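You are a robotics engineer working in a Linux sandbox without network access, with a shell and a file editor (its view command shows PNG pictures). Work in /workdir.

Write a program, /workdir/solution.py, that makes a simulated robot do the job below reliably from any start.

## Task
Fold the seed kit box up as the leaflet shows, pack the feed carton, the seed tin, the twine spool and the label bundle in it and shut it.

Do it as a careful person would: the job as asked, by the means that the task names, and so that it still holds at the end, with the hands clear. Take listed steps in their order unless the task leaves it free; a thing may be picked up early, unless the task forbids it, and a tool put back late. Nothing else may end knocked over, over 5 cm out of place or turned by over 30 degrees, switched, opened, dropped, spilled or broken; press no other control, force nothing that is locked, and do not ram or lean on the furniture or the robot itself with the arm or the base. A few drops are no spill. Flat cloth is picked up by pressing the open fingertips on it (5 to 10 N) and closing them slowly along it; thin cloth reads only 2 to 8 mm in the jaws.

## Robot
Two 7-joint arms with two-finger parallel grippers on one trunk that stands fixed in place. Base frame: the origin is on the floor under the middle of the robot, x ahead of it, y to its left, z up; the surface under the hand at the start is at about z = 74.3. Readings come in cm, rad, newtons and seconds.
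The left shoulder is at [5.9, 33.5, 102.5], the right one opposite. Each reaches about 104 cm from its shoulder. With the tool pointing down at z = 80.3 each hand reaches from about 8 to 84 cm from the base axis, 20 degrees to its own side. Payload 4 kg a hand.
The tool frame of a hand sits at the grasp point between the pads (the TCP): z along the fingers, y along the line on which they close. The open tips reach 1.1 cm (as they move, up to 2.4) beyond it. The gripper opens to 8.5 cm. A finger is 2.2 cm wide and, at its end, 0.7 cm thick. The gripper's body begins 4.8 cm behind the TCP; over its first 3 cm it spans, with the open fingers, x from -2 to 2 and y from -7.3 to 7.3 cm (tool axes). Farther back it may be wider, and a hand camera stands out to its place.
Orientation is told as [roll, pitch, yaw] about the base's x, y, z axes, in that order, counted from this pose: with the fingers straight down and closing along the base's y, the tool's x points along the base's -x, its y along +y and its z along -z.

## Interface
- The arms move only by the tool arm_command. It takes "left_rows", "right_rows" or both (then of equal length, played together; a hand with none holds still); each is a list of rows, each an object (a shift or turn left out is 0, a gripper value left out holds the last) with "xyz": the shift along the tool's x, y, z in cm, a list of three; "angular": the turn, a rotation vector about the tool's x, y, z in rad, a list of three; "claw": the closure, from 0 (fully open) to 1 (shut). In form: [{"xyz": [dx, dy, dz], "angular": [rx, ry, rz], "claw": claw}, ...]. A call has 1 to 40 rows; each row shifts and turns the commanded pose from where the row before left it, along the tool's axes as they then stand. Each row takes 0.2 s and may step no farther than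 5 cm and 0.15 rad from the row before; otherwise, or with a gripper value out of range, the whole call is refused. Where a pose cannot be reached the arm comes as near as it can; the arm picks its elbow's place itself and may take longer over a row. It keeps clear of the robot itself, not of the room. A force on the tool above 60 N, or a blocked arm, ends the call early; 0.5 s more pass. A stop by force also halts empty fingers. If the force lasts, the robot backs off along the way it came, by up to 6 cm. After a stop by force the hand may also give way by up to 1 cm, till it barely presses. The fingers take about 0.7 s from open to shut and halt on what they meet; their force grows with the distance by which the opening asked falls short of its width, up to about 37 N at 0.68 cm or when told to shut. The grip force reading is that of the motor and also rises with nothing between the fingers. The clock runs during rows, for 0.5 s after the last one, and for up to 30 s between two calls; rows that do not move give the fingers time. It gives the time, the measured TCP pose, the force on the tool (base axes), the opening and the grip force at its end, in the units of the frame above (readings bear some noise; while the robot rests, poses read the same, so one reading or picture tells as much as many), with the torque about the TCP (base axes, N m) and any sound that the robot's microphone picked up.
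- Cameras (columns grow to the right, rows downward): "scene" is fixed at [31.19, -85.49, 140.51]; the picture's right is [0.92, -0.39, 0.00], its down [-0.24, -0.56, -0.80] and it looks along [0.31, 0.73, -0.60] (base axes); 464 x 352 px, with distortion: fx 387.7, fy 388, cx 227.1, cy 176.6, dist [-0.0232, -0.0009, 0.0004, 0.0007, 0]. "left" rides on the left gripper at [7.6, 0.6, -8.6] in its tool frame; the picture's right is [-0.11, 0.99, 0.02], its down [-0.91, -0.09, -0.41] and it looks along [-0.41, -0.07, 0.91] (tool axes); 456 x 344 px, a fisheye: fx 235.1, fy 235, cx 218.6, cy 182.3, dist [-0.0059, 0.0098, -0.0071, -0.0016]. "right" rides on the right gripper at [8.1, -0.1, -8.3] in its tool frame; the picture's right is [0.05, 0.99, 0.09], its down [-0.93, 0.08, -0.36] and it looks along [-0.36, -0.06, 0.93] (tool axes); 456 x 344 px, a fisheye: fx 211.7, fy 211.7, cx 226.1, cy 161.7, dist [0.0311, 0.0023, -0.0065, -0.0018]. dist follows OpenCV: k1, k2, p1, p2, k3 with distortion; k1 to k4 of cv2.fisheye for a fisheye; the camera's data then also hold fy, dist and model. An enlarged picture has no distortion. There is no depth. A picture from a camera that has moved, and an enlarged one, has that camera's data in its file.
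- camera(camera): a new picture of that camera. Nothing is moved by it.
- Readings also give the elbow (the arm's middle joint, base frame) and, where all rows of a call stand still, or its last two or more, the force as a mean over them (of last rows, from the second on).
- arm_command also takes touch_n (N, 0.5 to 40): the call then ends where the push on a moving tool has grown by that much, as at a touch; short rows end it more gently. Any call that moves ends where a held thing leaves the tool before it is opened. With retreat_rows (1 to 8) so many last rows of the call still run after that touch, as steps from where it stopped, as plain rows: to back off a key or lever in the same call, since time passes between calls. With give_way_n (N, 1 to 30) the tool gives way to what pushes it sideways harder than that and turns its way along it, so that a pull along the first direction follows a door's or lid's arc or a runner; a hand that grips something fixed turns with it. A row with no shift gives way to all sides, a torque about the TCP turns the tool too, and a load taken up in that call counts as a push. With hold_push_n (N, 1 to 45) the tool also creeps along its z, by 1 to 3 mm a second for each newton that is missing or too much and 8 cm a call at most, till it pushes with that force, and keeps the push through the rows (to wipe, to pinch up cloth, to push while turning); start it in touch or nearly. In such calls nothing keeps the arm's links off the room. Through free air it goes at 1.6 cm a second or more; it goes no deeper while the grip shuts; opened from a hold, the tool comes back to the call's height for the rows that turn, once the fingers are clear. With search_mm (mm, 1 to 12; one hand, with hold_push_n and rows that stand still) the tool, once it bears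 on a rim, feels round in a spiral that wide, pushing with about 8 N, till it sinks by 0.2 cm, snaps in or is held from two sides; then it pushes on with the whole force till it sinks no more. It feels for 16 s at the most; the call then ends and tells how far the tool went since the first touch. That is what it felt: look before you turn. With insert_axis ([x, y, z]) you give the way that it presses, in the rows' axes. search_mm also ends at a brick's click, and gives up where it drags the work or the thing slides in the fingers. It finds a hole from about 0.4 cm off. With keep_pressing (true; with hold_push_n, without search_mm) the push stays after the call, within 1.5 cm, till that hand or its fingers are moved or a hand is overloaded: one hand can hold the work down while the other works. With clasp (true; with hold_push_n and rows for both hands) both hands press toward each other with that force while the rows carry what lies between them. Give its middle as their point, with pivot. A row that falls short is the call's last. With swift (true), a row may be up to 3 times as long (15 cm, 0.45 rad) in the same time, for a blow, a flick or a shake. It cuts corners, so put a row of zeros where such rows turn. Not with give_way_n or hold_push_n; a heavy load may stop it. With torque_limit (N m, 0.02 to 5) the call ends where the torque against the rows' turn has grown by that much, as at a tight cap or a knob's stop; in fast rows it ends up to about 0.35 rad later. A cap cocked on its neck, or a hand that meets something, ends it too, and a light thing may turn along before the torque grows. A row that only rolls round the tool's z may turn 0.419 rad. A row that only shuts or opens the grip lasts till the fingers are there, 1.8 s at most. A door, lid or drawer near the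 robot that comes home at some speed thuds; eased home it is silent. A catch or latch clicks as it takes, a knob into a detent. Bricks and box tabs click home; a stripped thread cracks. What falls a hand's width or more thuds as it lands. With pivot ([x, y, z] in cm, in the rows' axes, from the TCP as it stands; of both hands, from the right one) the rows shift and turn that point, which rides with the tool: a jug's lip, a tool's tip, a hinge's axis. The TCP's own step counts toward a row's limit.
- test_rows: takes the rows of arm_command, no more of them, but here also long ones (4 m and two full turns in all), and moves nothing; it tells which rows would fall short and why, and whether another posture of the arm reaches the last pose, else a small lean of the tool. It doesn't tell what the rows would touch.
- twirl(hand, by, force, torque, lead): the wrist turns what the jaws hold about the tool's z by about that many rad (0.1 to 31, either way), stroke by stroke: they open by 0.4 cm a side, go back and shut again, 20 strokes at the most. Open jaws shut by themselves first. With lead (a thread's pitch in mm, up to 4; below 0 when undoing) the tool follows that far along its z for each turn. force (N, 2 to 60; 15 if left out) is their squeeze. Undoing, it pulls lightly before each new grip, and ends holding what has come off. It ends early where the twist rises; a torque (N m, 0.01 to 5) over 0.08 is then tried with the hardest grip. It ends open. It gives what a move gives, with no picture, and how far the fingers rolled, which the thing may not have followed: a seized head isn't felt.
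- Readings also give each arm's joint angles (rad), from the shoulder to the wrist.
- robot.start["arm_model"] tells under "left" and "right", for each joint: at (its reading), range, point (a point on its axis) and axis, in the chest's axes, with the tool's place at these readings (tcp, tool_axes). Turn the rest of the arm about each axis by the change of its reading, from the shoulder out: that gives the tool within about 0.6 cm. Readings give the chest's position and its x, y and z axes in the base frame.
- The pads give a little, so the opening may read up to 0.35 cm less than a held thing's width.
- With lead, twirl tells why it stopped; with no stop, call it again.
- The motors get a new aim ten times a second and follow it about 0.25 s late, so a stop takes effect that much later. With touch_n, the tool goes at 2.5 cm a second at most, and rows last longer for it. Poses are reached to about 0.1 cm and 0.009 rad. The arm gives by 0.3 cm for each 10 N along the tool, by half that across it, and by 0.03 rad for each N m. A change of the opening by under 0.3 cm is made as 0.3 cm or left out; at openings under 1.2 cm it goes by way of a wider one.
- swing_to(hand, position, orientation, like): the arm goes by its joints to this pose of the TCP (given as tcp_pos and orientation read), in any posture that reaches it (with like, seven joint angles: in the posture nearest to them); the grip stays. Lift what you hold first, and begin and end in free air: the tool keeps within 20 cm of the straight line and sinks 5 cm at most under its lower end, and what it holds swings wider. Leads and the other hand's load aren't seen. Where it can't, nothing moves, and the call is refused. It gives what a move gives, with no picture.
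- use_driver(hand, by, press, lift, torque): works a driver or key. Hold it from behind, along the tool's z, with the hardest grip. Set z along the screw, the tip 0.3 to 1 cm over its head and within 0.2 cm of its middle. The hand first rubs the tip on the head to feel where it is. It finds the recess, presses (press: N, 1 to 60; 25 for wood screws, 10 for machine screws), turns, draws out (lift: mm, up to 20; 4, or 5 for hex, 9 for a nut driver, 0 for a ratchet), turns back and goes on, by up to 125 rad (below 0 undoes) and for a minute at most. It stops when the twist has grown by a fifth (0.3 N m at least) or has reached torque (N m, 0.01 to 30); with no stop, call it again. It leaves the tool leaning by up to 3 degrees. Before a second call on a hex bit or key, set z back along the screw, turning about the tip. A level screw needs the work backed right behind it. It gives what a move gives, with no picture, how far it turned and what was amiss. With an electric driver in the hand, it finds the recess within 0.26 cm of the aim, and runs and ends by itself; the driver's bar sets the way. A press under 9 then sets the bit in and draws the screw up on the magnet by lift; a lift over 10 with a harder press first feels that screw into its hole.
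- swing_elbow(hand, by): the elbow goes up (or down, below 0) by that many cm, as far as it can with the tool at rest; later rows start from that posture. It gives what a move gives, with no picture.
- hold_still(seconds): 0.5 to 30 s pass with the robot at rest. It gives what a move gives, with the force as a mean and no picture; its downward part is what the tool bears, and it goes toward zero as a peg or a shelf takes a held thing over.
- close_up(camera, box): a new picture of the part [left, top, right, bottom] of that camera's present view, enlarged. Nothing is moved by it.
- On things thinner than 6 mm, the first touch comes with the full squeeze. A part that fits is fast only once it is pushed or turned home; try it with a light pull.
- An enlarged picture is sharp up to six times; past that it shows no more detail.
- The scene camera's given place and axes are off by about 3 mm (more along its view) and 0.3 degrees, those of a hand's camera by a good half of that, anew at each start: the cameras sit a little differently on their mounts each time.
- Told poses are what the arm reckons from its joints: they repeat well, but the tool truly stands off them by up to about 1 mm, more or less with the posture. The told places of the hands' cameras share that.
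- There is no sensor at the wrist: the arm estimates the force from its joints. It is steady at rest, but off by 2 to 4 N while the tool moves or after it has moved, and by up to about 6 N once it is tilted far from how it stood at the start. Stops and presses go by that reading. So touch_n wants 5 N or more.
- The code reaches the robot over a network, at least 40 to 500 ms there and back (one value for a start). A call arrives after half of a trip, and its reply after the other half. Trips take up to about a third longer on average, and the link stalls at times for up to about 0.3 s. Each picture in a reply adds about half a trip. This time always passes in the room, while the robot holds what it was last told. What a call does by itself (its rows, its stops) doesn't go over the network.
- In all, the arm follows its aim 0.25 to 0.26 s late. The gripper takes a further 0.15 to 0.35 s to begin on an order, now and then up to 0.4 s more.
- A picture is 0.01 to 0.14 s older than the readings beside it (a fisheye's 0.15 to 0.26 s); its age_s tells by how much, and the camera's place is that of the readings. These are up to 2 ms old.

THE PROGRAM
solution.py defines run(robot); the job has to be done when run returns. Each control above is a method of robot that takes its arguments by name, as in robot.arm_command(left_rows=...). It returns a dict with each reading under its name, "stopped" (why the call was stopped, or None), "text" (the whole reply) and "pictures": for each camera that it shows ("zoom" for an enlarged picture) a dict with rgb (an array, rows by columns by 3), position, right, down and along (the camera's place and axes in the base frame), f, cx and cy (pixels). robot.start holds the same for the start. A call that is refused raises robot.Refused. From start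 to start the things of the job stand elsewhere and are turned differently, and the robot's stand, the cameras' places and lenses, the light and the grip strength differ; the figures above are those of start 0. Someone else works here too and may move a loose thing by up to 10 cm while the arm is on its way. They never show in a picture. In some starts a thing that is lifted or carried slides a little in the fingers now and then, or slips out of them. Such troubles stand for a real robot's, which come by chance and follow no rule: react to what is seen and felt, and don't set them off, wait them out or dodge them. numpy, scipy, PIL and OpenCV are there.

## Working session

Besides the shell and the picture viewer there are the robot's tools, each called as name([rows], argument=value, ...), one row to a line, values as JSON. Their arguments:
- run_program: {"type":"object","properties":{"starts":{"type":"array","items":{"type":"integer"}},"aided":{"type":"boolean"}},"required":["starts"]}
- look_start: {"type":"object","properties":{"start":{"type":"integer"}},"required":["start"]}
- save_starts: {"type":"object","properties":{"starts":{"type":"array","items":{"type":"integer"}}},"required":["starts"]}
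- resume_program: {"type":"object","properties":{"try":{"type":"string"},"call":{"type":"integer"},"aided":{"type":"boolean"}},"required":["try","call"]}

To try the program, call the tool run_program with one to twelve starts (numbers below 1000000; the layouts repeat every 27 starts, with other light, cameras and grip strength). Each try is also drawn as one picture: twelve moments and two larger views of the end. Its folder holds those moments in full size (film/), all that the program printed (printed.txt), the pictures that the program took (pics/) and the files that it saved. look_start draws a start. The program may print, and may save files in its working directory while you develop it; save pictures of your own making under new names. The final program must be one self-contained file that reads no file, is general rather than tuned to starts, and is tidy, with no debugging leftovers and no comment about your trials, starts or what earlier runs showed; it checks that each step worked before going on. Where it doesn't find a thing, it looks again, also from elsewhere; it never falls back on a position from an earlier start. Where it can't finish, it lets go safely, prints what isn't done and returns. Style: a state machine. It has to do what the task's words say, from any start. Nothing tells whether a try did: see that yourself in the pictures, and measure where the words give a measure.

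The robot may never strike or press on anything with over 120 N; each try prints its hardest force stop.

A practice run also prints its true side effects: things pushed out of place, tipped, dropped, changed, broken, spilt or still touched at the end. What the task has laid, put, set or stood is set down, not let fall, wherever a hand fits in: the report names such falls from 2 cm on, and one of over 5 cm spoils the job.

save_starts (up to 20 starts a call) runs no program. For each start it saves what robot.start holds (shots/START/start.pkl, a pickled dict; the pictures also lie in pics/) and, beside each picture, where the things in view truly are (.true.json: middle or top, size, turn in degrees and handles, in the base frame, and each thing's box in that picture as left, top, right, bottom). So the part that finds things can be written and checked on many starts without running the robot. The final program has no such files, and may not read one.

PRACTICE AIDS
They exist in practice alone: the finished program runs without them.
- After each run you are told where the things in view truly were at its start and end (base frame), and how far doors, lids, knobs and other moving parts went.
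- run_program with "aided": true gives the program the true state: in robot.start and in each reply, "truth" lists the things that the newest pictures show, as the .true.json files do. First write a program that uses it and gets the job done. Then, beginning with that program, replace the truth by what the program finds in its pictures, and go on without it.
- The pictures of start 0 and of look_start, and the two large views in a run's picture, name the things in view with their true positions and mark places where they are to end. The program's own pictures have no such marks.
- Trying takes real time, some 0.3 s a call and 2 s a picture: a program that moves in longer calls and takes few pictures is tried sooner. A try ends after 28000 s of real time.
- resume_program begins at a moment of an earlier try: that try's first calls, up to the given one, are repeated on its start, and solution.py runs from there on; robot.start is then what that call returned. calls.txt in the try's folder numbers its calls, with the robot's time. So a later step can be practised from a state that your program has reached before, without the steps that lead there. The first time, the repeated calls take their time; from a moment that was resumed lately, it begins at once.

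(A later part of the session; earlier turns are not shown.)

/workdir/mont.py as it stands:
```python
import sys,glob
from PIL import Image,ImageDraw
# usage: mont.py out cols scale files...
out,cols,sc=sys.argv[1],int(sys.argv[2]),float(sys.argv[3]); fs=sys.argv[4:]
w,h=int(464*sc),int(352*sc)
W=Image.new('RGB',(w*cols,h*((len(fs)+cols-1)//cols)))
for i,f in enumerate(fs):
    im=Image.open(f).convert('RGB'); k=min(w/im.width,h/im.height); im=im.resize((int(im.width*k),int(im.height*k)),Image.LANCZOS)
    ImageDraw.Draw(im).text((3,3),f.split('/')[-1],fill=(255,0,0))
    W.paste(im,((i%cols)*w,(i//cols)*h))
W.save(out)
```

```bash
cd /workdir && for s in 20 21 22 23 24 25 26; do echo "== $s"; ls runs/061_start$s/pics/*.png | tail -9 | xargs -n1 basename | tr '\n' ' '; echo; cat runs/061_start$s/printed.txt | tail -8; done; cat src/g_states.py
```

```text
== 20
357_right.png 362_right.png 364_right.png 375_right.png 378_left.png 379_right.png 395_right.png 397_left.png 398_right.png 
Trying to pack the things: the fingers have missed the twine spool.
The box is folded, packed and shut.
== 21
364_right.png 369_left.png 372_left.png 381_left.png 384_left.png 385_right.png 401_right.png 403_left.png 404_right.png 
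The box is folded, packed and shut.
== 22
339_right.png 344_right.png 346_right.png 356_right.png 359_left.png 360_right.png 376_right.png 378_left.png 379_right.png 
The box is folded, packed and shut.
== 23
380_right.png 386_right.png 388_right.png 398_right.png 401_left.png 402_right.png 418_right.png 421_left.png 422_right.png 
Trying to draw the blank to the table's edge: the blank has not come along.
The box is folded, packed and shut.
== 24
395_right.png 401_right.png 403_right.png 413_right.png 416_left.png 417_right.png 433_right.png 435_left.png 436_right.png 
Trying to draw the blank to the table's edge: the blank has not come along.
The box is folded, packed and shut.
== 25
362_right.png 367_right.png 369_right.png 380_right.png 383_left.png 384_right.png 400_right.png 402_left.png 403_right.png 
Trying to pack the things: the seed tin has been moved.
The box is folded, packed and shut.
== 26
386_right.png 388_right.png 390_right.png 401_right.png 404_left.png 405_right.png 421_right.png 423_left.png 424_right.png 
Trying to pack the things: the fingers have missed the label bundle.
The box is folded, packed and shut.
# ---------------------------------------------------------------------------- the states

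class State(Enum):
    SURVEY = "find the blank and the things"
    MAKE_ROOM = "put the things out of the blank's way"
    SLIDE = "draw the blank to the table's edge"
    FAR_SIDE = "fold the far side up"
    NEAR_SIDE = "fold the near side up"
    FRONT_EARS = "turn the front ears in"
    BACK_EARS = "turn the back ears in"
    FRONT_WALL = "roll the front wall over the ears"
    LATCH = "press the tabs into their slots"
    BACK_WALL = "fold the back wall up"
    WINGS = "fold the lid's wings"
    FLAP = "fold the lid's flap"
    PACK = "pack the things"
    SHUT = "shut the lid"
    DONE = "nothing"


def survey(job):
    """Finds the blank, the table's height and edge and the things, and calibrates the cameras."""
    arms = job.arms
    views = [job.view(hand) for hand in HANDS]
    for hand in HANDS:
        arms.reset(hand)
    views += job.overview(((42, 24), (65, 28)) if job.box is None else ((46, 14), (62, 16)))
    for first in (0, 1):
        learn_tones(views[first::2])
    rough = search_box(views[2:], Box((54, 0, TABLE_HEIGHT), 90, {}), range(0, 360, 4), 22)
    job.tones = {hand: learn_tones(views[first::2], rough) for first, hand in enumerate(HANDS)}
    job.box, agreement = fit_box(views, rough, free_height=True)
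    if agreement < 0.35:
        raise Setback("no flat blank is to be seen")
    x, y, z = job.box.origin
    arms.move({"left": [Pose((x - 4, y + 4, z + 2), upright(0), 0)], "right": [Pose((45, -30, z + 25))]})
    if arms.move({"left": [Pose((x - 4, y + 4, z - 1.5))]}, step=0.15, touch=6):
        raise Setback("the table is not where it seemed")
    job.box.origin[2] = arms.measured("left").tip[2] - 2 * HALF
    arms.move({hand: [Pose((x - 2, y - 5 * job.box.mirror + 14 * side, z + 22), upright(0), WIDE)]
               for hand, side in SIDES.items()}, rest=2)
    views += [job.view(hand) for hand in HANDS]
    if fit_box(views[-2:], job.box)[1] < 0.35:
        raise Setback("the blank has been moved")
    job.mounts = calibrate(views, job.box)
    job.box = fit_box(views[-2:], job.box)[0]
    job.edge = find_table_edge(views[2:6], job.box)
    job.find_items(views[2:6], KINDS)
    return State.MAKE_ROOM


def make_room(job):
    """Puts aside the things that the blank would run into."""
    missing = [name for name in KINDS if job.items[name] is None]
    if missing:
        job.search_items(missing)
    stops = [(*box.origin[:2], job.box.heading + wrap(box.heading - job.box.heading))
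             for box in (job.box, job.at_edge(), job.at_work())]
    places = np.vstack([np.linspace(*stops[:2], 12), np.linspace(*stops[1:], 6)])
    lane = job.lane([job.box.moved(*place) for place in places])
    for name, kind in KINDS.items():
        if job.table.read(lane, job.items[name].foot[None])[0] < kind.radius + 2:
            job.transfer(name, job.free_spot(name, lane))
    planned = job.box
    job.look()
    if job.box.gap_to(planned) > 2:
        raise Setback("the blank has been moved")
    return State.SLIDE


def slide(job):
    """Draws the blank to the table's edge with a fingertip in each notch behind the back ears."""
    swapped = job.box.mirror * wrap(job.box.heading) > 97
    sides = dict(zip(HANDS[::job.box.mirror], (FAR, NEAR) if swapped else (NEAR, FAR)))

    def fingertip(hand, u, v, z):
        axes = tool(180 + 20 * sides[hand], 14 if hand == job.hand("front") else 0)
        pose = job.arms.within_reach(hand, job.box.place(Pose((u, sides[hand] * v, z), axes, 0)))
        return pose.shifted(corner_drop(pose.axes) * Z)

    def both(near, far, **options):
        return job.arms.move({hand: [fingertip(hand, *point) for point in (near if side == NEAR else far)]
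                              for hand, side in sides.items()}, **options)

    over, beside = [(-15.6, 13.6, 14), (-15.6, 13.6, 0.7)], [(-15.6, 13.6, -0.2)]
    near_notch, far_notch = [(-14.95, 12.65, -0.2)], [(-14.8, 12.3, -0.2)]
    job.arms.splay_elbows()
    both(over, over, step=2)
    both(beside + near_notch, beside + far_notch, step=0.4)
    job.box = job.at_edge()
    both(near_notch, far_notch, step=0.8, turn=2.3)
    both([(-15.4, 13.6, 0), (-15.4, 13.6, 1.5), (-12, 8, 1.5), (-12, 8, 0)], far_notch, step=1.5)
    both([(-12, 8, 0), (-12, 8, 3), (-15, 13, 16)], [(-15.4, 13.6, 0), (-15.4, 13.6, 3), (-15, 13, 16)], step=1.5)
    job.go([Pose((8, 13 * sides[job.hand("front")], 20))])
    job.look()
    if job.box.gap_to(job.at_edge()) > 3:
        raise Setback("the blank has not come along")
    return State.FAR_SIDE


def fold_far_side(job):
    """Tips the blank over the table's edge, bites the raised far side and folds it up."""
    def wall(angle):
        return on_side(FAR, angle, 0, 30, 90, 3.1)

    name = ("side", FAR)
    standing = job.gauge(name, (40, 60, 85))
    if standing:
        job.go([wall(max(standing, 60)).backed(8).opened(WIDE), wall(max(standing, 60))])
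    elif job.box.gap_to(job.at_edge()) > 3:
        return State.MAKE_ROOM
    else:
        tilt, brink = 14, job.box.origin[0] - np.polyval(job.edge, job.box.origin[1])
        raised = np.array([0, brink + 0.3 - (brink + 15) * cos(tilt), (brink + 15) * sin(tilt)])
        bite, presser = biting(raised, tool(90, 30, -31), WIDE, 2.4), resting(-3, 14.2, 2 * HALF, tool(180, -12))
        job.go([Pose((10, -8, 14), bite.axes, WIDE), bite.shifted(3 * Z), bite],
               [presser.shifted((-5, 0, 12)), presser.shifted(3 * Z), presser.shifted(0.4 * Z)])
        job.go(back=[presser.shifted(-((13.2 - brink) * sin(tilt) + 0.15) * Z)], step=0.3)
        job.go([Pose(gap=1.5)], rest=4)
        job.go(back=[presser.shifted(5 * Z), Pose((-20, 0, 14), tool(180))])
    job.pinch("front", ASKEW)
    job.handled.add(name)
    job.go([wall(angle) for angle in np.linspace(max(standing, 60), 90, 3)], step=1)
    job.check_grip("front")
    job.carry("front", wall(90), job.at_work())
    job.crease("front", [wall(angle) for angle in np.linspace(100, 147, 5)], 11)
    job.go([wall(angle) for angle in np.linspace(135, 86, 5)], step=1)
    job.release("front", wall(86))
    job.confirm({name: 86})
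    return State.NEAR_SIDE


def fold_near_side(job):
    """Raises the blank's front by the far wall, bites the near side and folds it up."""
    def wall(angle):
        return on_side(NEAR, angle, 4, -15, 270, 2.8)

    name = ("side", NEAR)
    standing = job.gauge(name, (40, 60, 80))
    start, holder = wall(max(standing, 55)), on_side(FAR, 88, 2, 25, 90, 3.0, 0.2)
    job.arms.splay_elbows()
    job.go([holder.backed(8).opened(4.2), holder], [Pose((-12, 12, 16), tool(225), 6)])
    job.pinch("front")
    job.carry("front", holder, job.at_work())
    if standing:
        job.go(back=[start.backed(7).opened(WIDE), start])
    else:
        bite = biting(np.array([4, 14.97, 0]), tool(270, -15, 35), 6, 1.7).turned(V, -15, REAR_CREASE)
        job.go([holder.shifted(0.2 * Z).turned(V, -15, REAR_CREASE)], turn=3.5)
        job.go(back=[bite.shifted((-2, -1, 8)), bite.shifted(2.5 * Z), bite], step=1.5)
        job.go(back=[Pose(gap=2.8)], rest=4)
        job.go([holder], [start], step=0.5, turn=3)
    job.pinch("back", ASKEW)
    job.handled.add(name)
    job.release("front", holder)
    job.go([Pose((22, -5, 16), tool(180))])
    job.crease("back", [wall(angle) for angle in np.linspace(max(standing, 55), 135, 8)], 9)
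    job.go(back=[wall(angle) for angle in np.linspace(124, 80, 5)], step=1)
    job.release("back", wall(80))
    job.confirm({name: 80})
    return State.FRONT_EARS


def fold_ears(job, kind, end, bend, rest, grip):
    """Turns in the two ears at one end while the other hand pins the base."""
    worker, helper = ("front", "back")[::end]
    pin = resting(-6 * end, 0, 2 * HALF, tool(180, -35 * end))
    job.go(**{helper: [pin.shifted(8 * Z), pin.shifted(0.4 * Z)]}, step=2)
    job.go(**{helper: [pin.shifted(-0.5 * Z)]}, step=0.4)
    for side in (FAR, NEAR):
        if (kind, side) in job.box.folds:
            continue
        start = job.gauge((kind, side), (15, 45, 75))
        bending = [on_ear(end, side, angle, grip) for angle in np.linspace(start, bend, 12)]
        easing = [on_ear(end, side, angle, grip) for angle in np.linspace(bend, rest + 3, 6)]
        job.go(**{worker: [bending[0].backed(7).opened(WIDE if start else 4.2), bending[0]]})
        job.pinch(worker)
        job.handled.add((kind, side))
        job.crease(worker, bending, 7)
        job.go(**{worker: easing})
        job.release(worker, easing[-1], 2.5)
        job.box = job.box.folded({(kind, side): rest})
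    job.go(**{helper: [pin.shifted((end, 0, 8))], worker: [Pose((14 * end, 0, 16), tool(180))]})
    job.confirm({(kind, FAR): rest, (kind, NEAR): rest})


def fold_front_ears(job):
    fold_ears(job, "front ear", 1, 140, 82, 3.7)
    return State.BACK_EARS


def fold_back_ears(job):
    fold_ears(job, "back ear", -1, 152, 90, 4.3)
    return State.FRONT_WALL


def roll_front_wall(job):
    """Raises the front wall, rolls the inner wall over the ears and squeezes the two together."""
    def wall(angle, lift=0.15):
        return on_side(NEAR, angle, -2, -22, 90, 2.8, lift)

    near, far = Pose((6.3, 4.8, 2.2), tool(180, 0, 35)), Pose((7.1, -5, 1.2), tool(180, 0, -15))
    job.arms.splay_elbows()
    job.go([Pose((24, 0, 12), tool(270, 28), 0), Pose((24, 0, 6)), Pose((22, 0, 4))],
           [Pose((-8, 10, 14), wall(80).axes, 4.2), wall(80).backed(7), wall(80)])
    job.pinch("back")
    job.go(back=[wall(90), wall(90, 0.4).turned(V, -14, REAR_CREASE)], turn=3.5)
    job.go([by_edge((17.8, -3, 2), tool(270, 28), -U)], step=1.5)
    job.handled.add("front")
    job.go(back=[wall(90, -0.4)], turn=3)
    job.go(rolling_path(), step=0.5, turn=3.5)
    job.release("back", wall(88), 2.5)
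    job.go(back=[Pose((-8, 18, 12), tool(90, -10)), Pose((-4, 20, 12), tool(180, 0, 10), 5),
                 near.shifted((0, 1.5, 6)), near], step=1.5)
    job.go(back=[near.shifted(1.3 * U).opened(0)], step=0.3, rest=8)
    # The tabs scrape over the base, which takes the grip of both hands.
    job.go([Pose((3, -6, 9)), far.backed(9).opened(4.6), far], step=1.5)
    job.go([far.shifted(0.5 * U).opened(0)], step=0.3, rest=12)
    job.check_grip("back", THREE_PLY)
    job.release("front", far.shifted(0.5 * U))
    job.release("back", near.shifted(1.3 * U))
    job.go([Pose((16, -5, 18))], [Pose((-14, 8, 18))])
    job.confirm({"front": 90}, {"top": 90, "inner": 90, ("side", FAR): 89, ("side", NEAR): 89,
                                ("front ear", FAR): 90, ("front ear", NEAR): 90})
    return State.LATCH


def latch(job):
    """Presses on the wall's top until both tabs have clicked into their slots."""
    for v in (0, 5, -5):
        if job.arms.clicks < 2:
            job.go([Pose((7.3, v, 9), tool(270), 0), Pose((7.3, v, 6))])
            job.go([Pose((7.3, v, 4.2))], step=0.3, rest=3)
            job.go([Pose((7.3, v, 9))])
    if job.arms.clicks < 2:
        hold_front_wall(job)
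        raise Setback("the tabs have not clicked home")
    job.look()
    return State.BACK_WALL


def hold_front_wall(job):
    job.go([ON_FRONT_WALL.backed(7).opened(3.4), ON_FRONT_WALL])
    job.pinch("front", THREE_PLY)


def raise_back_wall(job):
    """Tips the box forward, puts a finger under the lid and folds the back wall up by it."""
    def tipped(pose, angle):
        return pose.turned(V, angle, FRONT_CREASE)

    job.go(back=[Pose((-42, 0, 20), tool(90, -40), 0)])
    hold_front_wall(job)
    job.handled.add("back")
    job.go([tipped(ON_FRONT_WALL, angle) for angle in (13, 26, 40)])
    job.go(back=[tipped(on_lid(0, 0, 22, 110, 7), 40), tipped(on_lid(0, 0, 13, 112, 2.5), 40)])
    job.go([tipped(ON_FRONT_WALL, angle) for angle in (30, 20, 10, 0)],
           [tipped(on_lid(54 - 1.35 * angle, 0, 13, 70 + angle), angle) for angle in (30, 20, 10, 0)], step=1.5)
    job.go(back=[on_lid(66, 0, 13, 60), on_lid(78, 3, 13, 50), on_lid(90, 6, 13, 40)], step=1.5)
    job.arms.wait(8)
    job.go(back=[on_lid(70, 0, 13, 55), on_lid(54, 0, 13, 60), on_lid(36, 0, 13, 60, 1), on_lid(36, 0, 25, 55, 2),
                 Pose((-36, 0, 26), tool(135, -20))], step=1.5)
    job.release("front", ON_FRONT_WALL)
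    job.confirm({"back": LID_REST})
    return State.WINGS


def fold_wings(job):
    """Creases each wing, with the box turned so that the arm reaches round it."""
    starts = {side: job.gauge(("wing", side), (15, 50, 80)) for side in (FAR, NEAR)}
    hold_front_wall(job)
    for side, x, heading in ((FAR, 48, 74), (NEAR, 51, 105)):
        if ("wing", side) in job.box.folds:
            continue
        job.carry("front", ON_FRONT_WALL, job.box.moved(x, 3 * job.box.mirror, heading * job.box.mirror))
        start = starts[side]
        grasp = on_wing(side, start, LID_REST)
        job.go(back=[grasp.backed(9).shifted(7 * Z).opened(6.8), grasp.backed(7), grasp])
        job.pinch("back")
        job.handled.add(("wing", side))
        job.crease("back", [on_wing(side, angle, np.interp(angle, (start, 90), (LID_REST, 52)))
                            for angle in np.linspace(start, 152, 12)], 9)
        job.go(back=[on_wing(side, *angles) for angles in np.linspace((152, 52), (92, 42), 6)])
        job.release("back", on_wing(side, 90, 42), 2.5)
        job.box = job.box.folded({("wing", side): 89})
    job.go(back=[Pose((-30, 0, 28), tool(225, -20))])
    job.release("front", ON_FRONT_WALL)
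    job.confirm({("wing", FAR): 89, ("wing", NEAR): 89})
    return State.FLAP


def fold_flap(job):
    """Creases the lid's flap and puts the box in its place for packing."""
    start = job.gauge("flap", (10, 30, 55))
    job.arms.splay_elbows()
    hold_front_wall(job)
    grasp = on_flap(start, LID_REST)
    job.go(back=[grasp.backed(8).shifted(5 * Z).opened(6.8), grasp.backed(8), grasp])
    job.pinch("back")
    job.handled.add("flap")
    job.crease("back", [on_flap(angle, LID_REST) for angle in np.linspace(start, 100, 9)], 6)
    job.go(back=[on_flap(angle, LID_REST) for angle in np.linspace(100, 60, 5)])
    job.release("back", on_flap(60, LID_REST))
    job.carry("front", ON_FRONT_WALL, job.at_work(2, 41))
    job.release("front", ON_FRONT_WALL)
    job.confirm({"flap": 58})
    return State.PACK


def pack(job):
    """Lays the next thing in its place in the box and looks that it lies there."""
    name = next(name for name in KINDS if name not in job.packed)
    kind = KINDS[name]
    hand = job.transfer(name, job.box.to_base((*kind.place, 2 * HALF)), bearing(job.box.axes @ kind.jaws))
    job.rise(job.hover(name, hand))
    job.look()
    if not job.stowed(name):
        raise Setback(f"the {name} does not lie in its place in the box")
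    job.packed.add(name)
    return State.PACK if len(job.packed) < len(KINDS) else State.SHUT


def shut(job):
    """Brings the lid over, tucks the flap in behind the front wall and pushes the lid home."""
    pin = Pose((7.7, 0, 5.2), tool(180, 50), 0)
    job.go([pin.shifted((5, 0, 9)), pin.shifted(3 * Z), pin.shifted(1.2 * Z)],
           [Pose((-36, 0, 24), tool(90, -45), 0), on_lid(36, 0, 19, 58, 3), on_lid(36, 0, 13, 58, 1.5)])
    job.go([pin], step=0.4)
    job.handled.add("lid")
    job.go(back=[on_lid(55, 0, 13, 58), on_lid(75, 3, 13, 55), on_lid(90, 8, 12, 45), on_lid(90, 30, 10, 35)],
           step=1.2)
    job.go(back=[on_lid(90, 42, 8.5, 30), on_lid(90, 52, 7.5, 27), on_lid(90, 61, 7, 25)], step=0.6)
    job.go([Pose((9, 0, 6.8)), Pose((13, 0, 8)), Pose((12, 0, 16)), Pose((7, 0, 16), tool(180, 25), 4.8),
            astride_flap(60, 58, 1.5), astride_flap(61, 64)], step=1.5)
    backstop = [by_edge((u, 0, 4), tool(90, -25), U) for u in (-9.6, -8.1)]
    job.go(back=[on_lid(90, 61, 4, 25, 1), Pose((-11, 0, 7.5)), *backstop], step=1.2)
    job.go([astride_flap(61, flap) for flap in (70, 80, 90, 106)], step=0.5)
    job.go([astride_flap(lid, 106) for lid in (68, 77)], step=0.6)
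    job.go([by_finger((2.9, 0, z), tool(180, lean), 4.8, -U) for z, lean in ((6.8, 12), (5.65, -3))],
           step=0.4, turn=3.5, rest=3)
    job.arms.wait(8)
    blocked = job.box.from_base(job.arms.measured(job.hand("front")).tip)[2] > RIM + 0.3
    job.go([Pose((5, 0, 12)), Pose((10, 0, 22))], [Pose((-12, 0, 4)), Pose((-14, 0, 16), tool(90, -45), WIDE)],
           step=1.5, rest=2)
    slanting = job.view(job.hand("back"))
    job.confirm({"lid": 90}, {"back": 90, "flap": 90})
    ajar = [job.box.folded({"lid": lid, "flap": flap}) for lid, flap in ((85, 95), (75, 100), (85, 20))]
    if blocked or likeliest([slanting], [job.box, *ajar]) is not job.box:
        raise Setback("the lid does not lie flush")
    return State.DONE


ACTIONS = {
    State.SURVEY: survey, State.MAKE_ROOM: make_room, State.SLIDE: slide,
    State.FAR_SIDE: fold_far_side, State.NEAR_SIDE: fold_near_side,
    State.FRONT_EARS: fold_front_ears, State.BACK_EARS: fold_back_ears,
    State.FRONT_WALL: roll_front_wall, State.LATCH: latch, State.BACK_WALL: raise_back_wall,
    State.WINGS: fold_wings, State.FLAP: fold_flap, State.PACK: pack, State.SHUT: shut,
}
TRIES = 5


def run(robot):
    """Each state gives the next one.  After a setback the robot lets go, looks and tries that state again."""
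    job, state = Job(robot), State.SURVEY
    setbacks, unsure = Counter(), False
    while state is not State.DONE:
        try:
            if unsure and state is not State.SURVEY:
                job.look()
            state, unsure = ACTIONS[state](job), False
        except (Setback, robot.Refused) as trouble:
            print(f"Trying to {state.value}: {trouble}.")
            job.let_go()
            unsure = True
            setbacks[state, len(job.packed)] += 1
            if setbacks[state, len(job.packed)] == TRIES:
                states = list(ACTIONS)
                print("Not done:", "; ".join(left.value for left in states[states.index(state):]))
                print("Not packed:", ", ".join(name for name in KINDS if name not in job.packed) or "nothing")
                return
    print("The box is folded, packed and shut.")
```

```bash
cd /workdir && F=""; for s in 20 21 22 23 24 25 26; do F="$F $(ls runs/061_start$s/pics/*.png | tail -5 | head -3 | tr '\n' ' ')"; done; python3 mont.py v/m.png 6 0.72 $F
```

```text
(no output)
```

View /workdir/v/m.png

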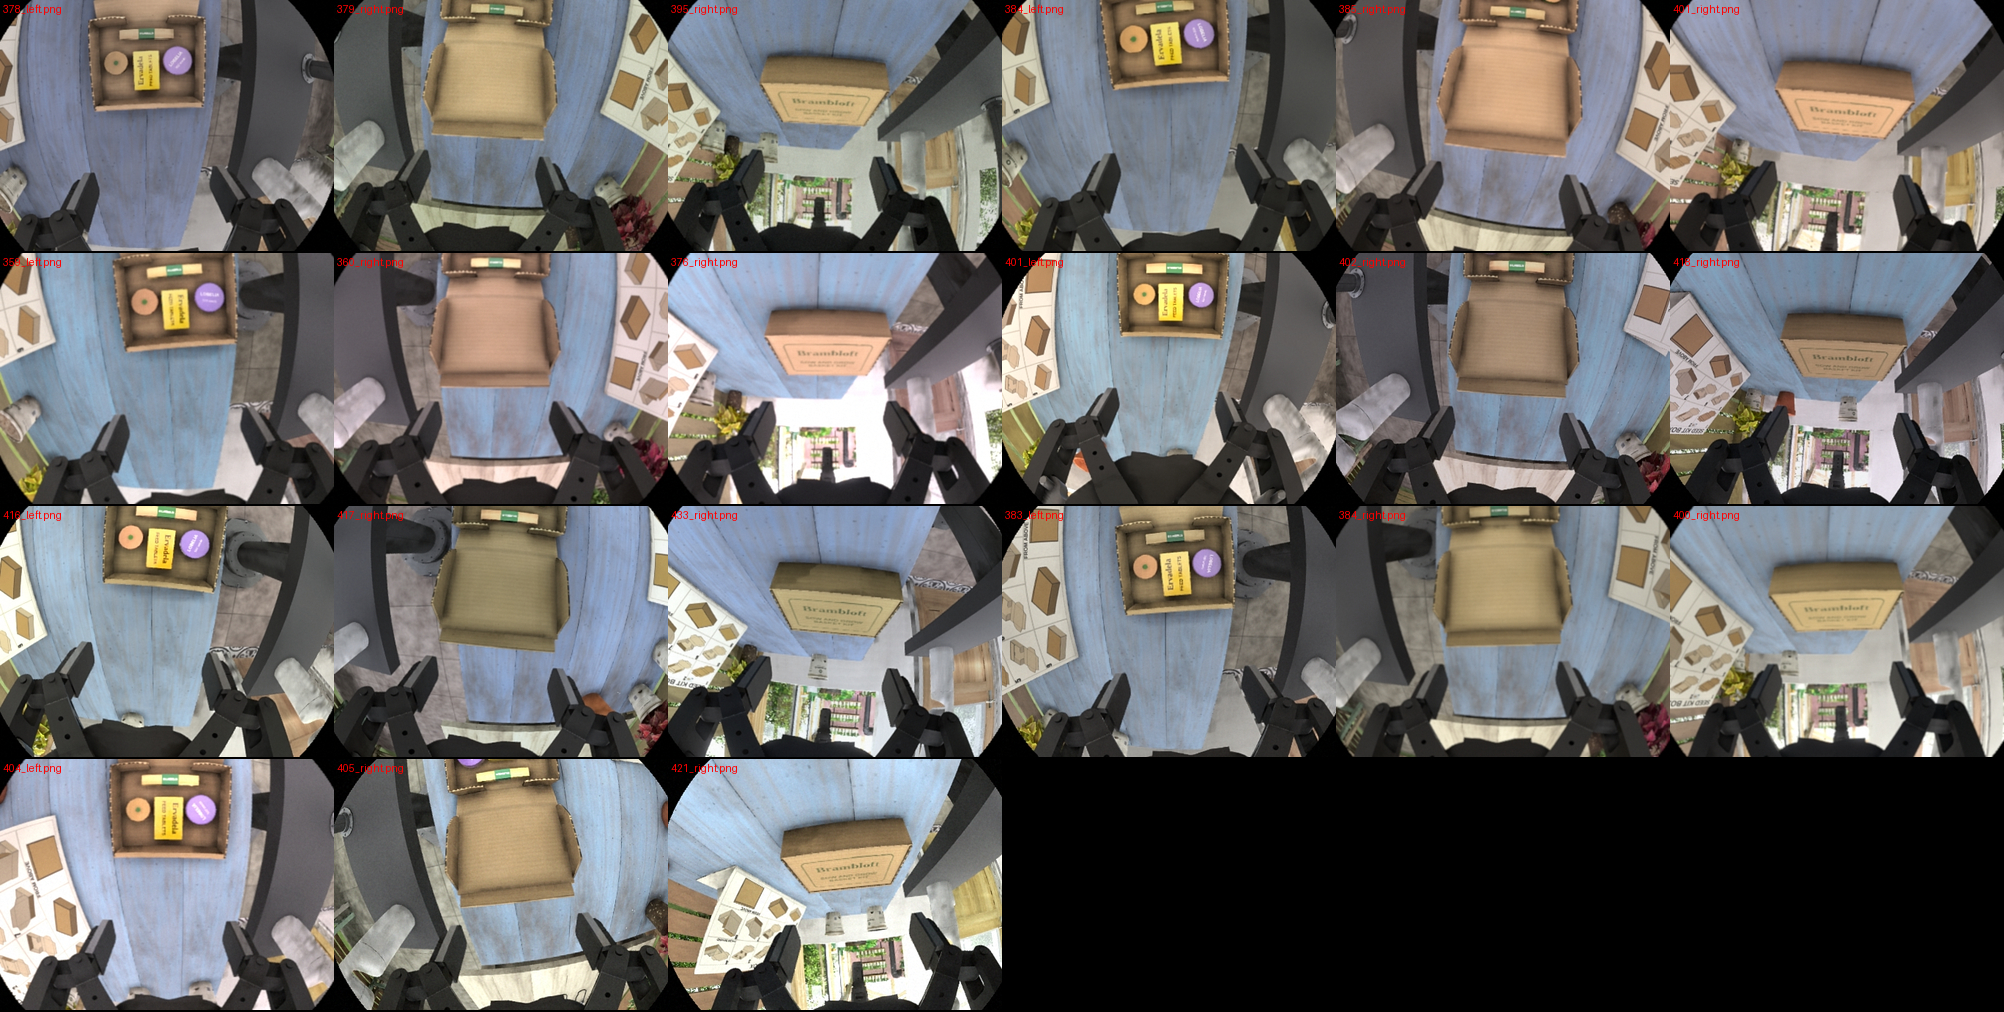

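run_program(starts=[115,127,110,121,5003,77777])

```text
start 115: the program ran to its end; ended at 962 s after 343 calls; force stops 0; side effects: none; picture: runs/062_start115/film.png
truly, at the start (base frame, cm): seed kit box middle [51.8, -6.9, 73.6], turned 20.0 degrees; feed carton middle [70.8, -41.9, 74.5], turned -141.0 degrees; seed kit box inside top [51.7, -6.7, 73.8], turned 20.0 degrees; seed tin middle [41.6, -32.0, 74.5], turned 163.0 degrees; twine spool middle [49.4, 34.9, 74.5], turned 5.0 degrees; label bundle middle [66.7, 26.6, 74.3], turned -37.0 degrees; seed kit box lid middle [44.6, 12.9, 73.6], turned to -0.0 degrees (shut 90.0, open 0.0); seed kit box left front ear middle [43.9, -21.2, 73.6], turned to -0.0 degrees (shut 90.0, open 0.0); seed kit box lid flap middle [41.2, 22.2, 73.6], turned to 0.0 degrees (shut 90.0, open 0.0); seed kit box left side middle [40.2, -11.1, 73.6], turned to 0.0 degrees (shut 90.0, open 0.0); seed kit box left lid wing middle [33.9, 9.4, 73.6], turned to 0.0 degrees (shut 90.0, open 0.0); seed kit box right lid wing middle [55.0, 17.1, 73.6], turned to 0.0 degrees (shut 90.0, open 0.0); seed kit box back wall middle [48.1, 3.3, 73.6], turned to -0.0 degrees (shut 90.0, open 0.0); seed kit box front wall middle [55.5, -17.1, 73.6], turned to -0.0 degrees (shut 90.0, open 0.0); seed kit box wall top middle [56.5, -19.9, 73.6], turned to -0.0 degrees (shut 90.0, open 0.0); seed kit box left back ear middle [36.6, -1.0, 73.6], turned to 0.0 degrees (shut 90.0, open 0.0)
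truly, at the end (base frame, cm): seed kit box inside top [48.8, -3.4, 73.8], turned 0.0 degrees; seed kit box wall top middle [48.8, -11.4, 78.9], turned to 86.5 degrees (shut 90.0, open 0.0); seed kit box lid middle [48.8, -2.8, 79.0], turned to 92.0 degrees (shut 90.0, open 0.0); seed kit box lid flap middle [48.8, -10.6, 76.8], turned to 87.7 degrees (shut 90.0, open 0.0); seed kit box inner wall middle [48.8, -11.0, 76.4], turned to 92.7 degrees (shut 90.0, open 0.0); seed kit box front wall middle [48.8, -11.7, 76.3], turned to 89.5 degrees (shut 90.0, open 0.0); seed kit box left lid wing middle [39.6, -3.1, 76.9], turned to 89.4 degrees (shut 90.0, open 0.0); seed kit box right lid wing middle [58.0, -3.2, 76.9], turned to 89.7 degrees (shut 90.0, open 0.0); seed kit box left side middle [39.1, -3.5, 76.3], turned to 89.2 degrees (shut 90.0, open 0.0); seed kit box right side middle [58.5, -3.6, 76.3], turned to 89.2 degrees (shut 90.0, open 0.0); seed kit box back wall middle [48.8, 4.7, 76.3], turned to 87.6 degrees (shut 90.0, open 0.0); lobelia nursery pot middle [84.7, 34.4, 79.6], turned 23.0 degrees
truly, parts that move: seed kit box lid turns from 90 (shut) to 0 (open) degrees: -0 at the start, -1.2 to 92 on the way, 92 at the end; seed kit box left front ear turns from 90 (shut) to 0 (open) degrees: -0 at the start, -0.9 to 140.4 on the way, 89.6 at the end; seed kit box lid flap turns from 90 (shut) to 0 (open) degrees: 0 at the start, -26.1 to 102.1 on the way, 87.7 at the end; seed kit box left side turns from 90 (shut) to 0 (open) degrees: 0 at the start, -8.7 to 133.4 on the way, 89.2 at the end; seed kit box left lid wing turns from 90 (shut) to 0 (open) degrees: 0 at the start, -0.6 to 150.2 on the way, 89.4 at the end; seed kit box right lid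 wing turns from 90 (shut) to 0 (open) degrees: 0 at the start, 0 to 150.8 on the way, 89.7 at the end; seed kit box back wall turns from 90 (shut) to 0 (open) degrees: -0 at the start, -2.5 to 90.5 on the way, 87.6 at the end; seed kit box front wall turns from 90 (shut) to 0 (open) degrees: -0 at the start, -0 to 90.6 on the way, 89.5 at the end
The box is folded, packed and shut.

start 127: the program ran to its end; ended at 1082 s after 430 calls; force stops 0; side effects: none; picture: runs/062_start127/film.png
truly, at the start (base frame, cm): seed kit box middle [44.9, 9.8, 74.3], turned -158.0 degrees; feed carton middle [71.5, -19.7, 75.2], turned -141.0 degrees; seed kit box inside top [44.9, 9.6, 74.4], turned -158.0 degrees; seed tin middle [50.9, 39.5, 75.1], turned 141.0 degrees; twine spool middle [68.6, 36.3, 75.1], turned -26.0 degrees; label bundle middle [48.1, -35.1, 75.0], turned -97.0 degrees; seed kit box lid middle [52.8, -9.8, 74.3], turned to 0.0 degrees (shut 90.0, open 0.0); seed kit box lid flap middle [56.4, -18.9, 74.3], turned to 0.0 degrees (shut 90.0, open 0.0); seed kit box right lid wing middle [42.5, -14.3, 74.3], turned to 0.0 degrees (shut 90.0, open 0.0); seed kit box left lid wing middle [63.3, -5.9, 74.3], turned to 0.0 degrees (shut 90.0, open 0.0); seed kit box back wall middle [48.9, -0.3, 74.3], turned to -0.0 degrees (shut 90.0, open 0.0); seed kit box right back ear middle [37.5, -4.8, 74.3], turned to 0.0 degrees (shut 90.0, open 0.0); seed kit box left back ear middle [60.3, 4.4, 74.3], turned to 0.0 degrees (shut 90.0, open 0.0); seed kit box left front ear middle [52.3, 24.4, 74.3], turned to -0.0 degrees (shut 90.0, open 0.0); seed kit box inner wall middle [38.6, 25.3, 74.3], turned to -0.0 degrees (shut 90.0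, open 0.0); seed kit box wall top middle [39.7, 22.6, 74.3], turned to -0.0 degrees (shut 90.0, open 0.0)
truly, at the end (base frame, cm): seed kit box inside top [43.1, 3.2, 74.4], turned -180.0 degrees; seed kit box wall top middle [43.1, 11.2, 79.6], turned to 86.8 degrees (shut 90.0, open 0.0); seed kit box lid middle [43.1, 2.6, 79.6], turned to 92.0 degrees (shut 90.0, open 0.0); seed kit box lid flap middle [43.1, 10.4, 77.4], turned to 87.8 degrees (shut 90.0, open 0.0); seed kit box inner wall middle [43.1, 10.8, 77.0], turned to 92.4 degrees (shut 90.0, open 0.0); seed kit box front wall middle [43.1, 11.5, 76.9], turned to 89.5 degrees (shut 90.0, open 0.0); seed kit box left front ear middle [49.9, 11.2, 77.0], turned to 89.6 degrees (shut 90.0, open 0.0); seed kit box right lid wing middle [33.9, 2.9, 77.5], turned to 89.5 degrees (shut 90.0, open 0.0); seed kit box left lid wing middle [52.4, 3.0, 77.5], turned to 89.5 degrees (shut 90.0, open 0.0); seed kit box right side middle [33.5, 3.3, 76.9], turned to 89.2 degrees (shut 90.0, open 0.0); seed kit box left side middle [52.8, 3.4, 76.9], turned to 89.2 degrees (shut 90.0, open 0.0); seed kit box back wall middle [43.2, -4.9, 76.9], turned to 87.9 degrees (shut 90.0, open 0.0)
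truly, parts that move: seed kit box lid turns from 90 (shut) to 0 (open) degrees: 0 at the start, -1 to 92 on the way, 92 at the end; seed kit box lid flap turns from 90 (shut) to 0 (open) degrees: 0 at the start, -25 to 102.3 on the way, 87.8 at the end; seed kit box right lid wing turns from 90 (shut) to 0 (open) degrees: 0 at the start, 0 to 150.5 on the way, 89.5 at the end; seed kit box left lid wing turns from 90 (shut) to 0 (open) degrees: 0 at the start, -0.1 to 150.5 on the way, 89.5 at the end; seed kit box back wall turns from 90 (shut) to 0 (open) degrees: -0 at the start, -1.7 to 90.5 on the way, 87.9 at the end; seed kit box right back ear turns from 90 (shut) to 0 (open) degrees: 0 at the start, -0.3 to 152.7 on the way, 89.6 at the end; seed kit box left back ear turns from 90 (shut) to 0 (open) degrees: 0 at the start, -14.2 to 152 on the way, 89.5 at the end; seed kit box left front ear turns from 90 (shut) to 0 (open) degrees: -0 at the start, -14 to 140.1 on the way, 89.6 at the end
Trying to pack the things: the thing has slipped out of the fingers.
Trying to pack the things: the fingers have missed the twine spool.
Trying to pack the things: the fingers have missed the twine spool.
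Trying to pack the things: the fingers have missed the twine spool.
The box is folded, packed and shut.

start 110: the program ran to its end; ended at 1047 s after 355 calls; force stops 0; side effects: none; picture: runs/062_start110/film.png
truly, at the start (base frame, cm): seed kit box middle [49.1, -6.0, 73.9], turned -146.0 degrees; feed carton middle [55.2, -58.7, 74.8], turned 29.0 degrees; seed kit box inside top [49.2, -6.2, 74.1], turned -146.0 degrees; seed tin middle [46.5, 29.5, 74.8], turned -4.0 degrees; twine spool middle [67.2, 30.6, 74.8], turned 44.0 degrees; label bundle middle [56.3, -43.8, 74.7], turned 122.0 degrees; seed kit box right lid wing middle [51.7, -30.1, 73.9], turned to 0.0 degrees (shut 90.0, open 0.0); seed kit box lid middle [60.8, -23.6, 73.9], turned to 0.0 degrees (shut 90.0, open 0.0); seed kit box left front ear middle [53.4, 9.7, 73.9], turned to -0.0 degrees (shut 90.0, open 0.0); seed kit box lid flap middle [66.3, -31.8, 73.9], turned to 0.0 degrees (shut 90.0, open 0.0); seed kit box right back ear middle [44.8, -21.8, 73.9], turned to 0.0 degrees (shut 90.0, open 0.0); seed kit box back wall middle [55.1, -15.0, 73.9], turned to -0.0 degrees (shut 90.0, open 0.0); seed kit box wall top middle [41.5, 5.5, 73.9], turned to -0.0 degrees (shut 90.0, open 0.0); seed kit box inner wall middle [39.8, 7.9, 73.9], turned to -0.0 degrees (shut 90.0, open 0.0); seed kit box front wall middle [43.1, 3.0, 73.9], turned to -0.0 degrees (shut 90.0, open 0.0); seed kit box left side middle [59.4, 0.8, 73.9], turned to 0.0 degrees (shut 90.0, open 0.0)
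truly, at the end (base frame, cm): seed kit box inside top [46.7, 3.2, 74.1], turned 180.0 degrees; seed kit box wall top middle [46.7, 11.2, 79.3], turned to 86.0 degrees (shut 90.0, open 0.0); seed kit box lid middle [46.7, 2.8, 79.2], turned to 90.9 degrees (shut 90.0, open 0.0); seed kit box lid flap middle [46.7, 10.4, 77.0], turned to 89.1 degrees (shut 90.0, open 0.0); seed kit box inner wall middle [46.7, 10.8, 76.7], turned to 93.3 degrees (shut 90.0, open 0.0); seed kit box front wall middle [46.7, 11.5, 76.6], turned to 89.5 degrees (shut 90.0, open 0.0); seed kit box left front ear middle [53.5, 11.2, 76.6], turned to 89.6 degrees (shut 90.0, open 0.0); seed kit box right lid wing middle [37.5, 3.1, 77.2], turned to 89.3 degrees (shut 90.0, open 0.0); seed kit box left lid wing middle [55.9, 3.1, 77.2], turned to 89.2 degrees (shut 90.0, open 0.0); seed kit box right side middle [37.0, 3.4, 76.6], turned to 89.3 degrees (shut 90.0, open 0.0); seed kit box left side middle [56.4, 3.3, 76.6], turned to 89.3 degrees (shut 90.0, open 0.0); seed kit box back wall middle [46.7, -4.8, 76.6], turned to 89.3 degrees (shut 90.0, open 0.0); white daisy nursery pot middle [50.1, 49.2, 79.9], turned 113.0 degrees; leaflet middle [86.1, -8.6, 87.1], turned -74.0 degrees
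truly, parts that move: seed kit box right lid wing turns from 90 (shut) to 0 (open) degrees: 0 at the start, 0 to 150.1 on the way, 89.3 at the end; seed kit box lid turns from 90 (shut) to 0 (open) degrees: 0 at the start, -2 to 90.9 on the way, 90.9 at the end; seed kit box left front ear turns from 90 (shut) to 0 (open) degrees: -0 at the start, -14 to 140.4 on the way, 89.6 at the end; seed kit box lid flap turns from 90 (shut) to 0 (open) degrees: 0 at the start, -26.9 to 107.4 on the way, 89.1 at the end; seed kit box right back ear turns from 90 (shut) to 0 (open) degrees: 0 at the start, -0.4 to 153.1 on the way, 89.8 at the end; seed kit box back wall turns from 90 (shut) to 0 (open) degrees: -0 at the start, -2.3 to 90.5 on the way, 89.3 at the end; seed kit box wall top turns from 90 (shut) to 0 (open) degrees: -0 at the start, -0 to 98 on the way, 86 at the end; seed kit box inner wall turns from 90 (shut) to 0 (open) degrees: -0 at the start, -0 to 108.3 on the way, 93.3 at the end
Trying to pack the things: the thing has slipped out of the fingers.
The box is folded, packed and shut.

start 121: the program ran to its end; ended at 962 s after 357 calls; force stops 0; side effects: none; picture: runs/062_start121/film.png
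truly, at the start (base frame, cm): seed kit box middle [54.6, -5.1, 75.0], turned 148.0 degrees; feed carton middle [49.8, 19.5, 75.9], turned -133.0 degrees; seed kit box inside top [54.5, -5.2, 75.2], turned 148.0 degrees; seed tin middle [69.0, 30.1, 75.8], turned -47.0 degrees; twine spool middle [57.8, -40.8, 75.9], turned -77.0 degrees; label bundle middle [61.4, -54.4, 75.7], turned -123.0 degrees; seed kit box left lid wing middle [52.6, -29.2, 75.0], turned to 0.0 degrees (shut 90.0, open 0.0); seed kit box lid flap middle [38.0, -31.3, 75.0], turned to 0.0 degrees (shut 90.0, open 0.0); seed kit box lid middle [43.3, -22.9, 75.0], turned to 0.0 degrees (shut 90.0, open 0.0); seed kit box left back ear middle [59.2, -20.8, 75.0], turned to 0.0 degrees (shut 90.0, open 0.0); seed kit box right front ear middle [49.9, 10.6, 75.0], turned to -0.0 degrees (shut 90.0, open 0.0); seed kit box right side middle [44.1, 1.5, 75.0], turned to 0.0 degrees (shut 90.0, open 0.0); seed kit box back wall middle [48.8, -14.2, 75.0], turned to -0.0 degrees (shut 90.0, open 0.0); seed kit box right lid wing middle [33.6, -17.2, 75.0], turned to 0.0 degrees (shut 90.0, open 0.0); seed kit box front wall middle [60.3, 4.1, 75.0], turned to -0.0 degrees (shut 90.0, open 0.0); seed kit box wall top middle [61.9, 6.6, 75.0], turned to -0.0 degrees (shut 90.0, open 0.0)
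truly, at the end (base frame, cm): seed kit box inside top [48.4, 3.3, 75.2], turned -180.0 degrees; seed kit box wall top middle [48.3, 11.3, 80.3], turned to 86.5 degrees (shut 90.0, open 0.0); seed kit box lid middle [48.4, 2.9, 80.3], turned to 91.1 degrees (shut 90.0, open 0.0); seed kit box lid flap middle [48.3, 10.5, 78.0], turned to 88.9 degrees (shut 90.0, open 0.0); seed kit box inner wall middle [48.3, 10.9, 77.8], turned to 92.7 degrees (shut 90.0, open 0.0); seed kit box front wall middle [48.3, 11.6, 77.7], turned to 89.5 degrees (shut 90.0, open 0.0); seed kit box right lid wing middle [39.2, 3.2, 78.2], turned to 89.9 degrees (shut 90.0, open 0.0); seed kit box left lid wing middle [57.6, 3.3, 78.2], turned to 89.9 degrees (shut 90.0, open 0.0); seed kit box right side middle [38.7, 3.4, 77.7], turned to 89.3 degrees (shut 90.0, open 0.0); seed kit box left side middle [58.1, 3.5, 77.7], turned to 89.3 degrees (shut 90.0, open 0.0); seed kit box back wall middle [48.4, -4.7, 77.7], turned to 89.1 degrees (shut 90.0, open 0.0)
truly, parts that move: seed kit box left lid wing turns from 90 (shut) to 0 (open) degrees: 0 at the start, -0.3 to 151.2 on the way, 89.9 at the end; seed kit box lid flap turns from 90 (shut) to 0 (open) degrees: 0 at the start, -25.5 to 104.9 on the way, 88.9 at the end; seed kit box lid turns from 90 (shut) to 0 (open) degrees: 0 at the start, -1.1 to 91.1 on the way, 91.1 at the end; seed kit box left back ear turns from 90 (shut) to 0 (open) degrees: 0 at the start, -7.2 to 151.2 on the way, 89.6 at the end; seed kit box right front ear turns from 90 (shut) to 0 (open) degrees: -0 at the start, -0.3 to 140.1 on the way, 89.6 at the end; seed kit box right side turns from 90 (shut) to 0 (open) degrees: 0 at the start, -3.8 to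 132.5 on the way, 89.3 at the end; seed kit box back wall turns from 90 (shut) to 0 (open) degrees: -0 at the start, -2.4 to 90.5 on the way, 89.1 at the end; seed kit box right lid wing turns from 90 (shut) to 0 (open) degrees: 0 at the start, -1.4 to 151 on the way, 89.9 at the end
Trying to pack the things: the thing has slipped out of the fingers.
The box is folded, packed and shut.

start 5003: the program ran to its end; ended at 944 s after 378 calls; force stops 0; side effects: none; picture: runs/062_start5003/film.png
truly, at the start (base frame, cm): seed kit box middle [47.1, -4.7, 73.9], turned 161.0 degrees; feed carton middle [65.8, -20.2, 74.8], turned -101.0 degrees; seed kit box inside top [47.1, -4.9, 74.1], turned 161.0 degrees; seed tin middle [39.6, 27.4, 74.7], turned 150.0 degrees; twine spool middle [57.0, 16.6, 74.8], turned -100.0 degrees; label bundle middle [42.3, -47.8, 74.6], turned -116.0 degrees; seed kit box left lid wing middle [50.7, -28.7, 73.9], turned to 0.0 degrees (shut 90.0, open 0.0); seed kit box inner wall middle [52.7, 11.1, 73.9], turned to -0.0 degrees (shut 90.0, open 0.0); seed kit box lid middle [40.2, -24.6, 73.9], turned to 0.0 degrees (shut 90.0, open 0.0); seed kit box wall top middle [51.7, 8.4, 73.9], turned to -0.0 degrees (shut 90.0, open 0.0); seed kit box front wall middle [50.7, 5.5, 73.9], turned to -0.0 degrees (shut 90.0, open 0.0); seed kit box lid flap middle [36.9, -33.9, 73.9], turned to 0.0 degrees (shut 90.0, open 0.0); seed kit box left back ear middle [55.2, -18.9, 73.9], turned to 0.0 degrees (shut 90.0, open 0.0); seed kit box back wall middle [43.6, -14.9, 73.9], turned to -0.0 degrees (shut 90.0, open 0.0); seed kit box right front ear middle [39.1, 9.5, 73.9], turned to -0.0 degrees (shut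 90.0, open 0.0); seed kit box left front ear middle [62.3, 1.4, 73.9], turned to -0.0 degrees (shut 90.0, open 0.0)
truly, at the end (base frame, cm): seed kit box inside top [42.0, 3.2, 74.1], turned -180.0 degrees; seed kit box wall top middle [42.0, 11.2, 79.3], turned to 86.4 degrees (shut 90.0, open 0.0); seed kit box lid flap middle [42.0, 10.4, 77.2], turned to 88.0 degrees (shut 90.0, open 0.0); seed kit box lid middle [42.0, 2.7, 79.4], turned to 91.6 degrees (shut 90.0, open 0.0); seed kit box inner wall middle [42.0, 10.8, 76.7], turned to 92.8 degrees (shut 90.0, open 0.0); seed kit box front wall middle [42.0, 11.6, 76.6], turned to 89.5 degrees (shut 90.0, open 0.0); seed kit box right lid wing middle [32.8, 3.0, 77.3], turned to 89.8 degrees (shut 90.0, open 0.0); seed kit box left lid wing middle [51.2, 3.0, 77.3], turned to 89.6 degrees (shut 90.0, open 0.0); seed kit box right side middle [32.3, 3.4, 76.6], turned to 89.2 degrees (shut 90.0, open 0.0); seed kit box left side middle [51.7, 3.4, 76.6], turned to 89.2 degrees (shut 90.0, open 0.0); seed kit box back wall middle [42.0, -4.9, 76.6], turned to 87.6 degrees (shut 90.0, open 0.0); leaflet middle [82.3, -10.1, 87.1], turned -90.0 degrees
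truly, parts that move: seed kit box left lid wing turns from 90 (shut) to 0 (open) degrees: 0 at the start, -0.5 to 150.7 on the way, 89.6 at the end; seed kit box inner wall turns from 90 (shut) to 0 (open) degrees: -0 at the start, -0 to 108.3 on the way, 92.8 at the end; seed kit box lid turns from 90 (shut) to 0 (open) degrees: 0 at the start, -1.1 to 91.6 on the way, 91.6 at the end; seed kit box wall top turns from 90 (shut) to 0 (open) degrees: -0 at the start, -0 to 97.9 on the way, 86.4 at the end; seed kit box front wall turns from 90 (shut) to 0 (open) degrees: -0 at the start, -0 to 90.6 on the way, 89.5 at the end; seed kit box lid flap turns from 90 (shut) to 0 (open) degrees: 0 at the start, -27.8 to 103.6 on the way, 88 at the end; seed kit box left back ear turns from 90 (shut) to 0 (open) degrees: 0 at the start, -18.8 to 151.4 on the way, 89.5 at the end; seed kit box back wall turns from 90 (shut) to 0 (open) degrees: -0 at the start, -2.4 to 90.5 on the way, 87.6 at the end
Trying to put the things out of the blank's way: the fingers have missed the twine spool.
The box is folded, packed and shut.

start 77777: the program ran to its end; ended at 869 s after 354 calls; force stops 0; side effects: none; picture: runs/062_start77777/film.png
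truly, at the start (base frame, cm): seed kit box middle [60.4, 3.7, 74.1], turned 163.0 degrees; feed carton middle [70.6, 27.3, 75.0], turned 174.0 degrees; seed kit box inside top [60.4, 3.5, 74.3], turned 163.0 degrees; seed tin middle [48.3, 33.0, 75.0], turned 90.0 degrees; twine spool middle [72.2, -20.5, 74.9], turned 4.0 degrees; label bundle middle [47.0, -36.2, 74.8], turned 128.0 degrees; seed kit box lid flap middle [51.3, -25.9, 74.1], turned to 0.0 degrees (shut 90.0, open 0.0); seed kit box lid middle [54.2, -16.5, 74.1], turned to 0.0 degrees (shut 90.0, open 0.0); seed kit box right lid wing middle [43.4, -13.5, 74.1], turned to 0.0 degrees (shut 90.0, open 0.0); seed kit box left lid wing middle [64.9, -20.1, 74.1], turned to 0.0 degrees (shut 90.0, open 0.0); seed kit box back wall middle [57.2, -6.7, 74.1], turned to -0.0 degrees (shut 90.0, open 0.0); seed kit box right front ear middle [51.8, 17.6, 74.1], turned to -0.0 degrees (shut 90.0, open 0.0); seed kit box right back ear middle [45.5, -3.0, 74.1], turned to 0.0 degrees (shut 90.0, open 0.0); seed kit box left back ear middle [69.0, -10.2, 74.1], turned to 0.0 degrees (shut 90.0, open 0.0); seed kit box inner wall middle [65.3, 19.7, 74.1], turned to -0.0 degrees (shut 90.0, open 0.0); seed kit box right side middle [48.6, 7.3, 74.1], turned to 0.0 degrees (shut 90.0, open 0.0)
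truly, at the end (base frame, cm): seed kit box inside top [52.6, 3.2, 74.3], turned 180.0 degrees; seed kit box wall top middle [52.6, 11.2, 79.4], turned to 86.3 degrees (shut 90.0, open 0.0); seed kit box lid middle [52.6, 2.7, 79.4], turned to 92.3 degrees (shut 90.0, open 0.0); seed kit box lid flap middle [52.6, 10.4, 77.2], turned to 87.4 degrees (shut 90.0, open 0.0); seed kit box inner wall middle [52.6, 10.9, 76.8], turned to 92.9 degrees (shut 90.0, open 0.0); seed kit box front wall middle [52.6, 11.6, 76.8], turned to 89.5 degrees (shut 90.0, open 0.0); seed kit box left lid wing middle [61.8, 3.0, 77.4], turned to 89.7 degrees (shut 90.0, open 0.0); seed kit box right lid wing middle [43.4, 3.0, 77.4], turned to 89.4 degrees (shut 90.0, open 0.0); seed kit box left side middle [62.3, 3.4, 76.8], turned to 89.3 degrees (shut 90.0, open 0.0); seed kit box right side middle [42.9, 3.4, 76.8], turned to 89.3 degrees (shut 90.0, open 0.0); seed kit box back wall middle [52.6, -4.9, 76.8], turned to 87.6 degrees (shut 90.0, open 0.0); white daisy nursery pot middle [41.3, -56.7, 80.1], turned 129.0 degrees
truly, parts that move: seed kit box lid flap turns from 90 (shut) to 0 (open) degrees: 0 at the start, -25.5 to 102.3 on the way, 87.4 at the end; seed kit box lid turns from 90 (shut) to 0 (open) degrees: 0 at the start, -1.1 to 92.3 on the way, 92.3 at the end; seed kit box right lid wing turns from 90 (shut) to 0 (open) degrees: 0 at the start, -0.3 to 150.7 on the way, 89.4 at the end; seed kit box left lid wing turns from 90 (shut) to 0 (open) degrees: 0 at the start, -0.3 to 151.1 on the way, 89.7 at the end; seed kit box back wall turns from 90 (shut) to 0 (open) degrees: -0 at the start, -2.4 to 90.5 on the way, 87.6 at the end; seed kit box right front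 ear turns from 90 (shut) to 0 (open) degrees: -0 at the start, -1 to 140.2 on the way, 89.6 at the end; seed kit box right back ear turns from 90 (shut) to 0 (open) degrees: 0 at the start, -0.7 to 152.3 on the way, 89.5 at the end; seed kit box left back ear turns from 90 (shut) to 0 (open) degrees: 0 at the start, -21.3 to 151.7 on the way, 89.5 at the end
The box is folded, packed and shut.
```

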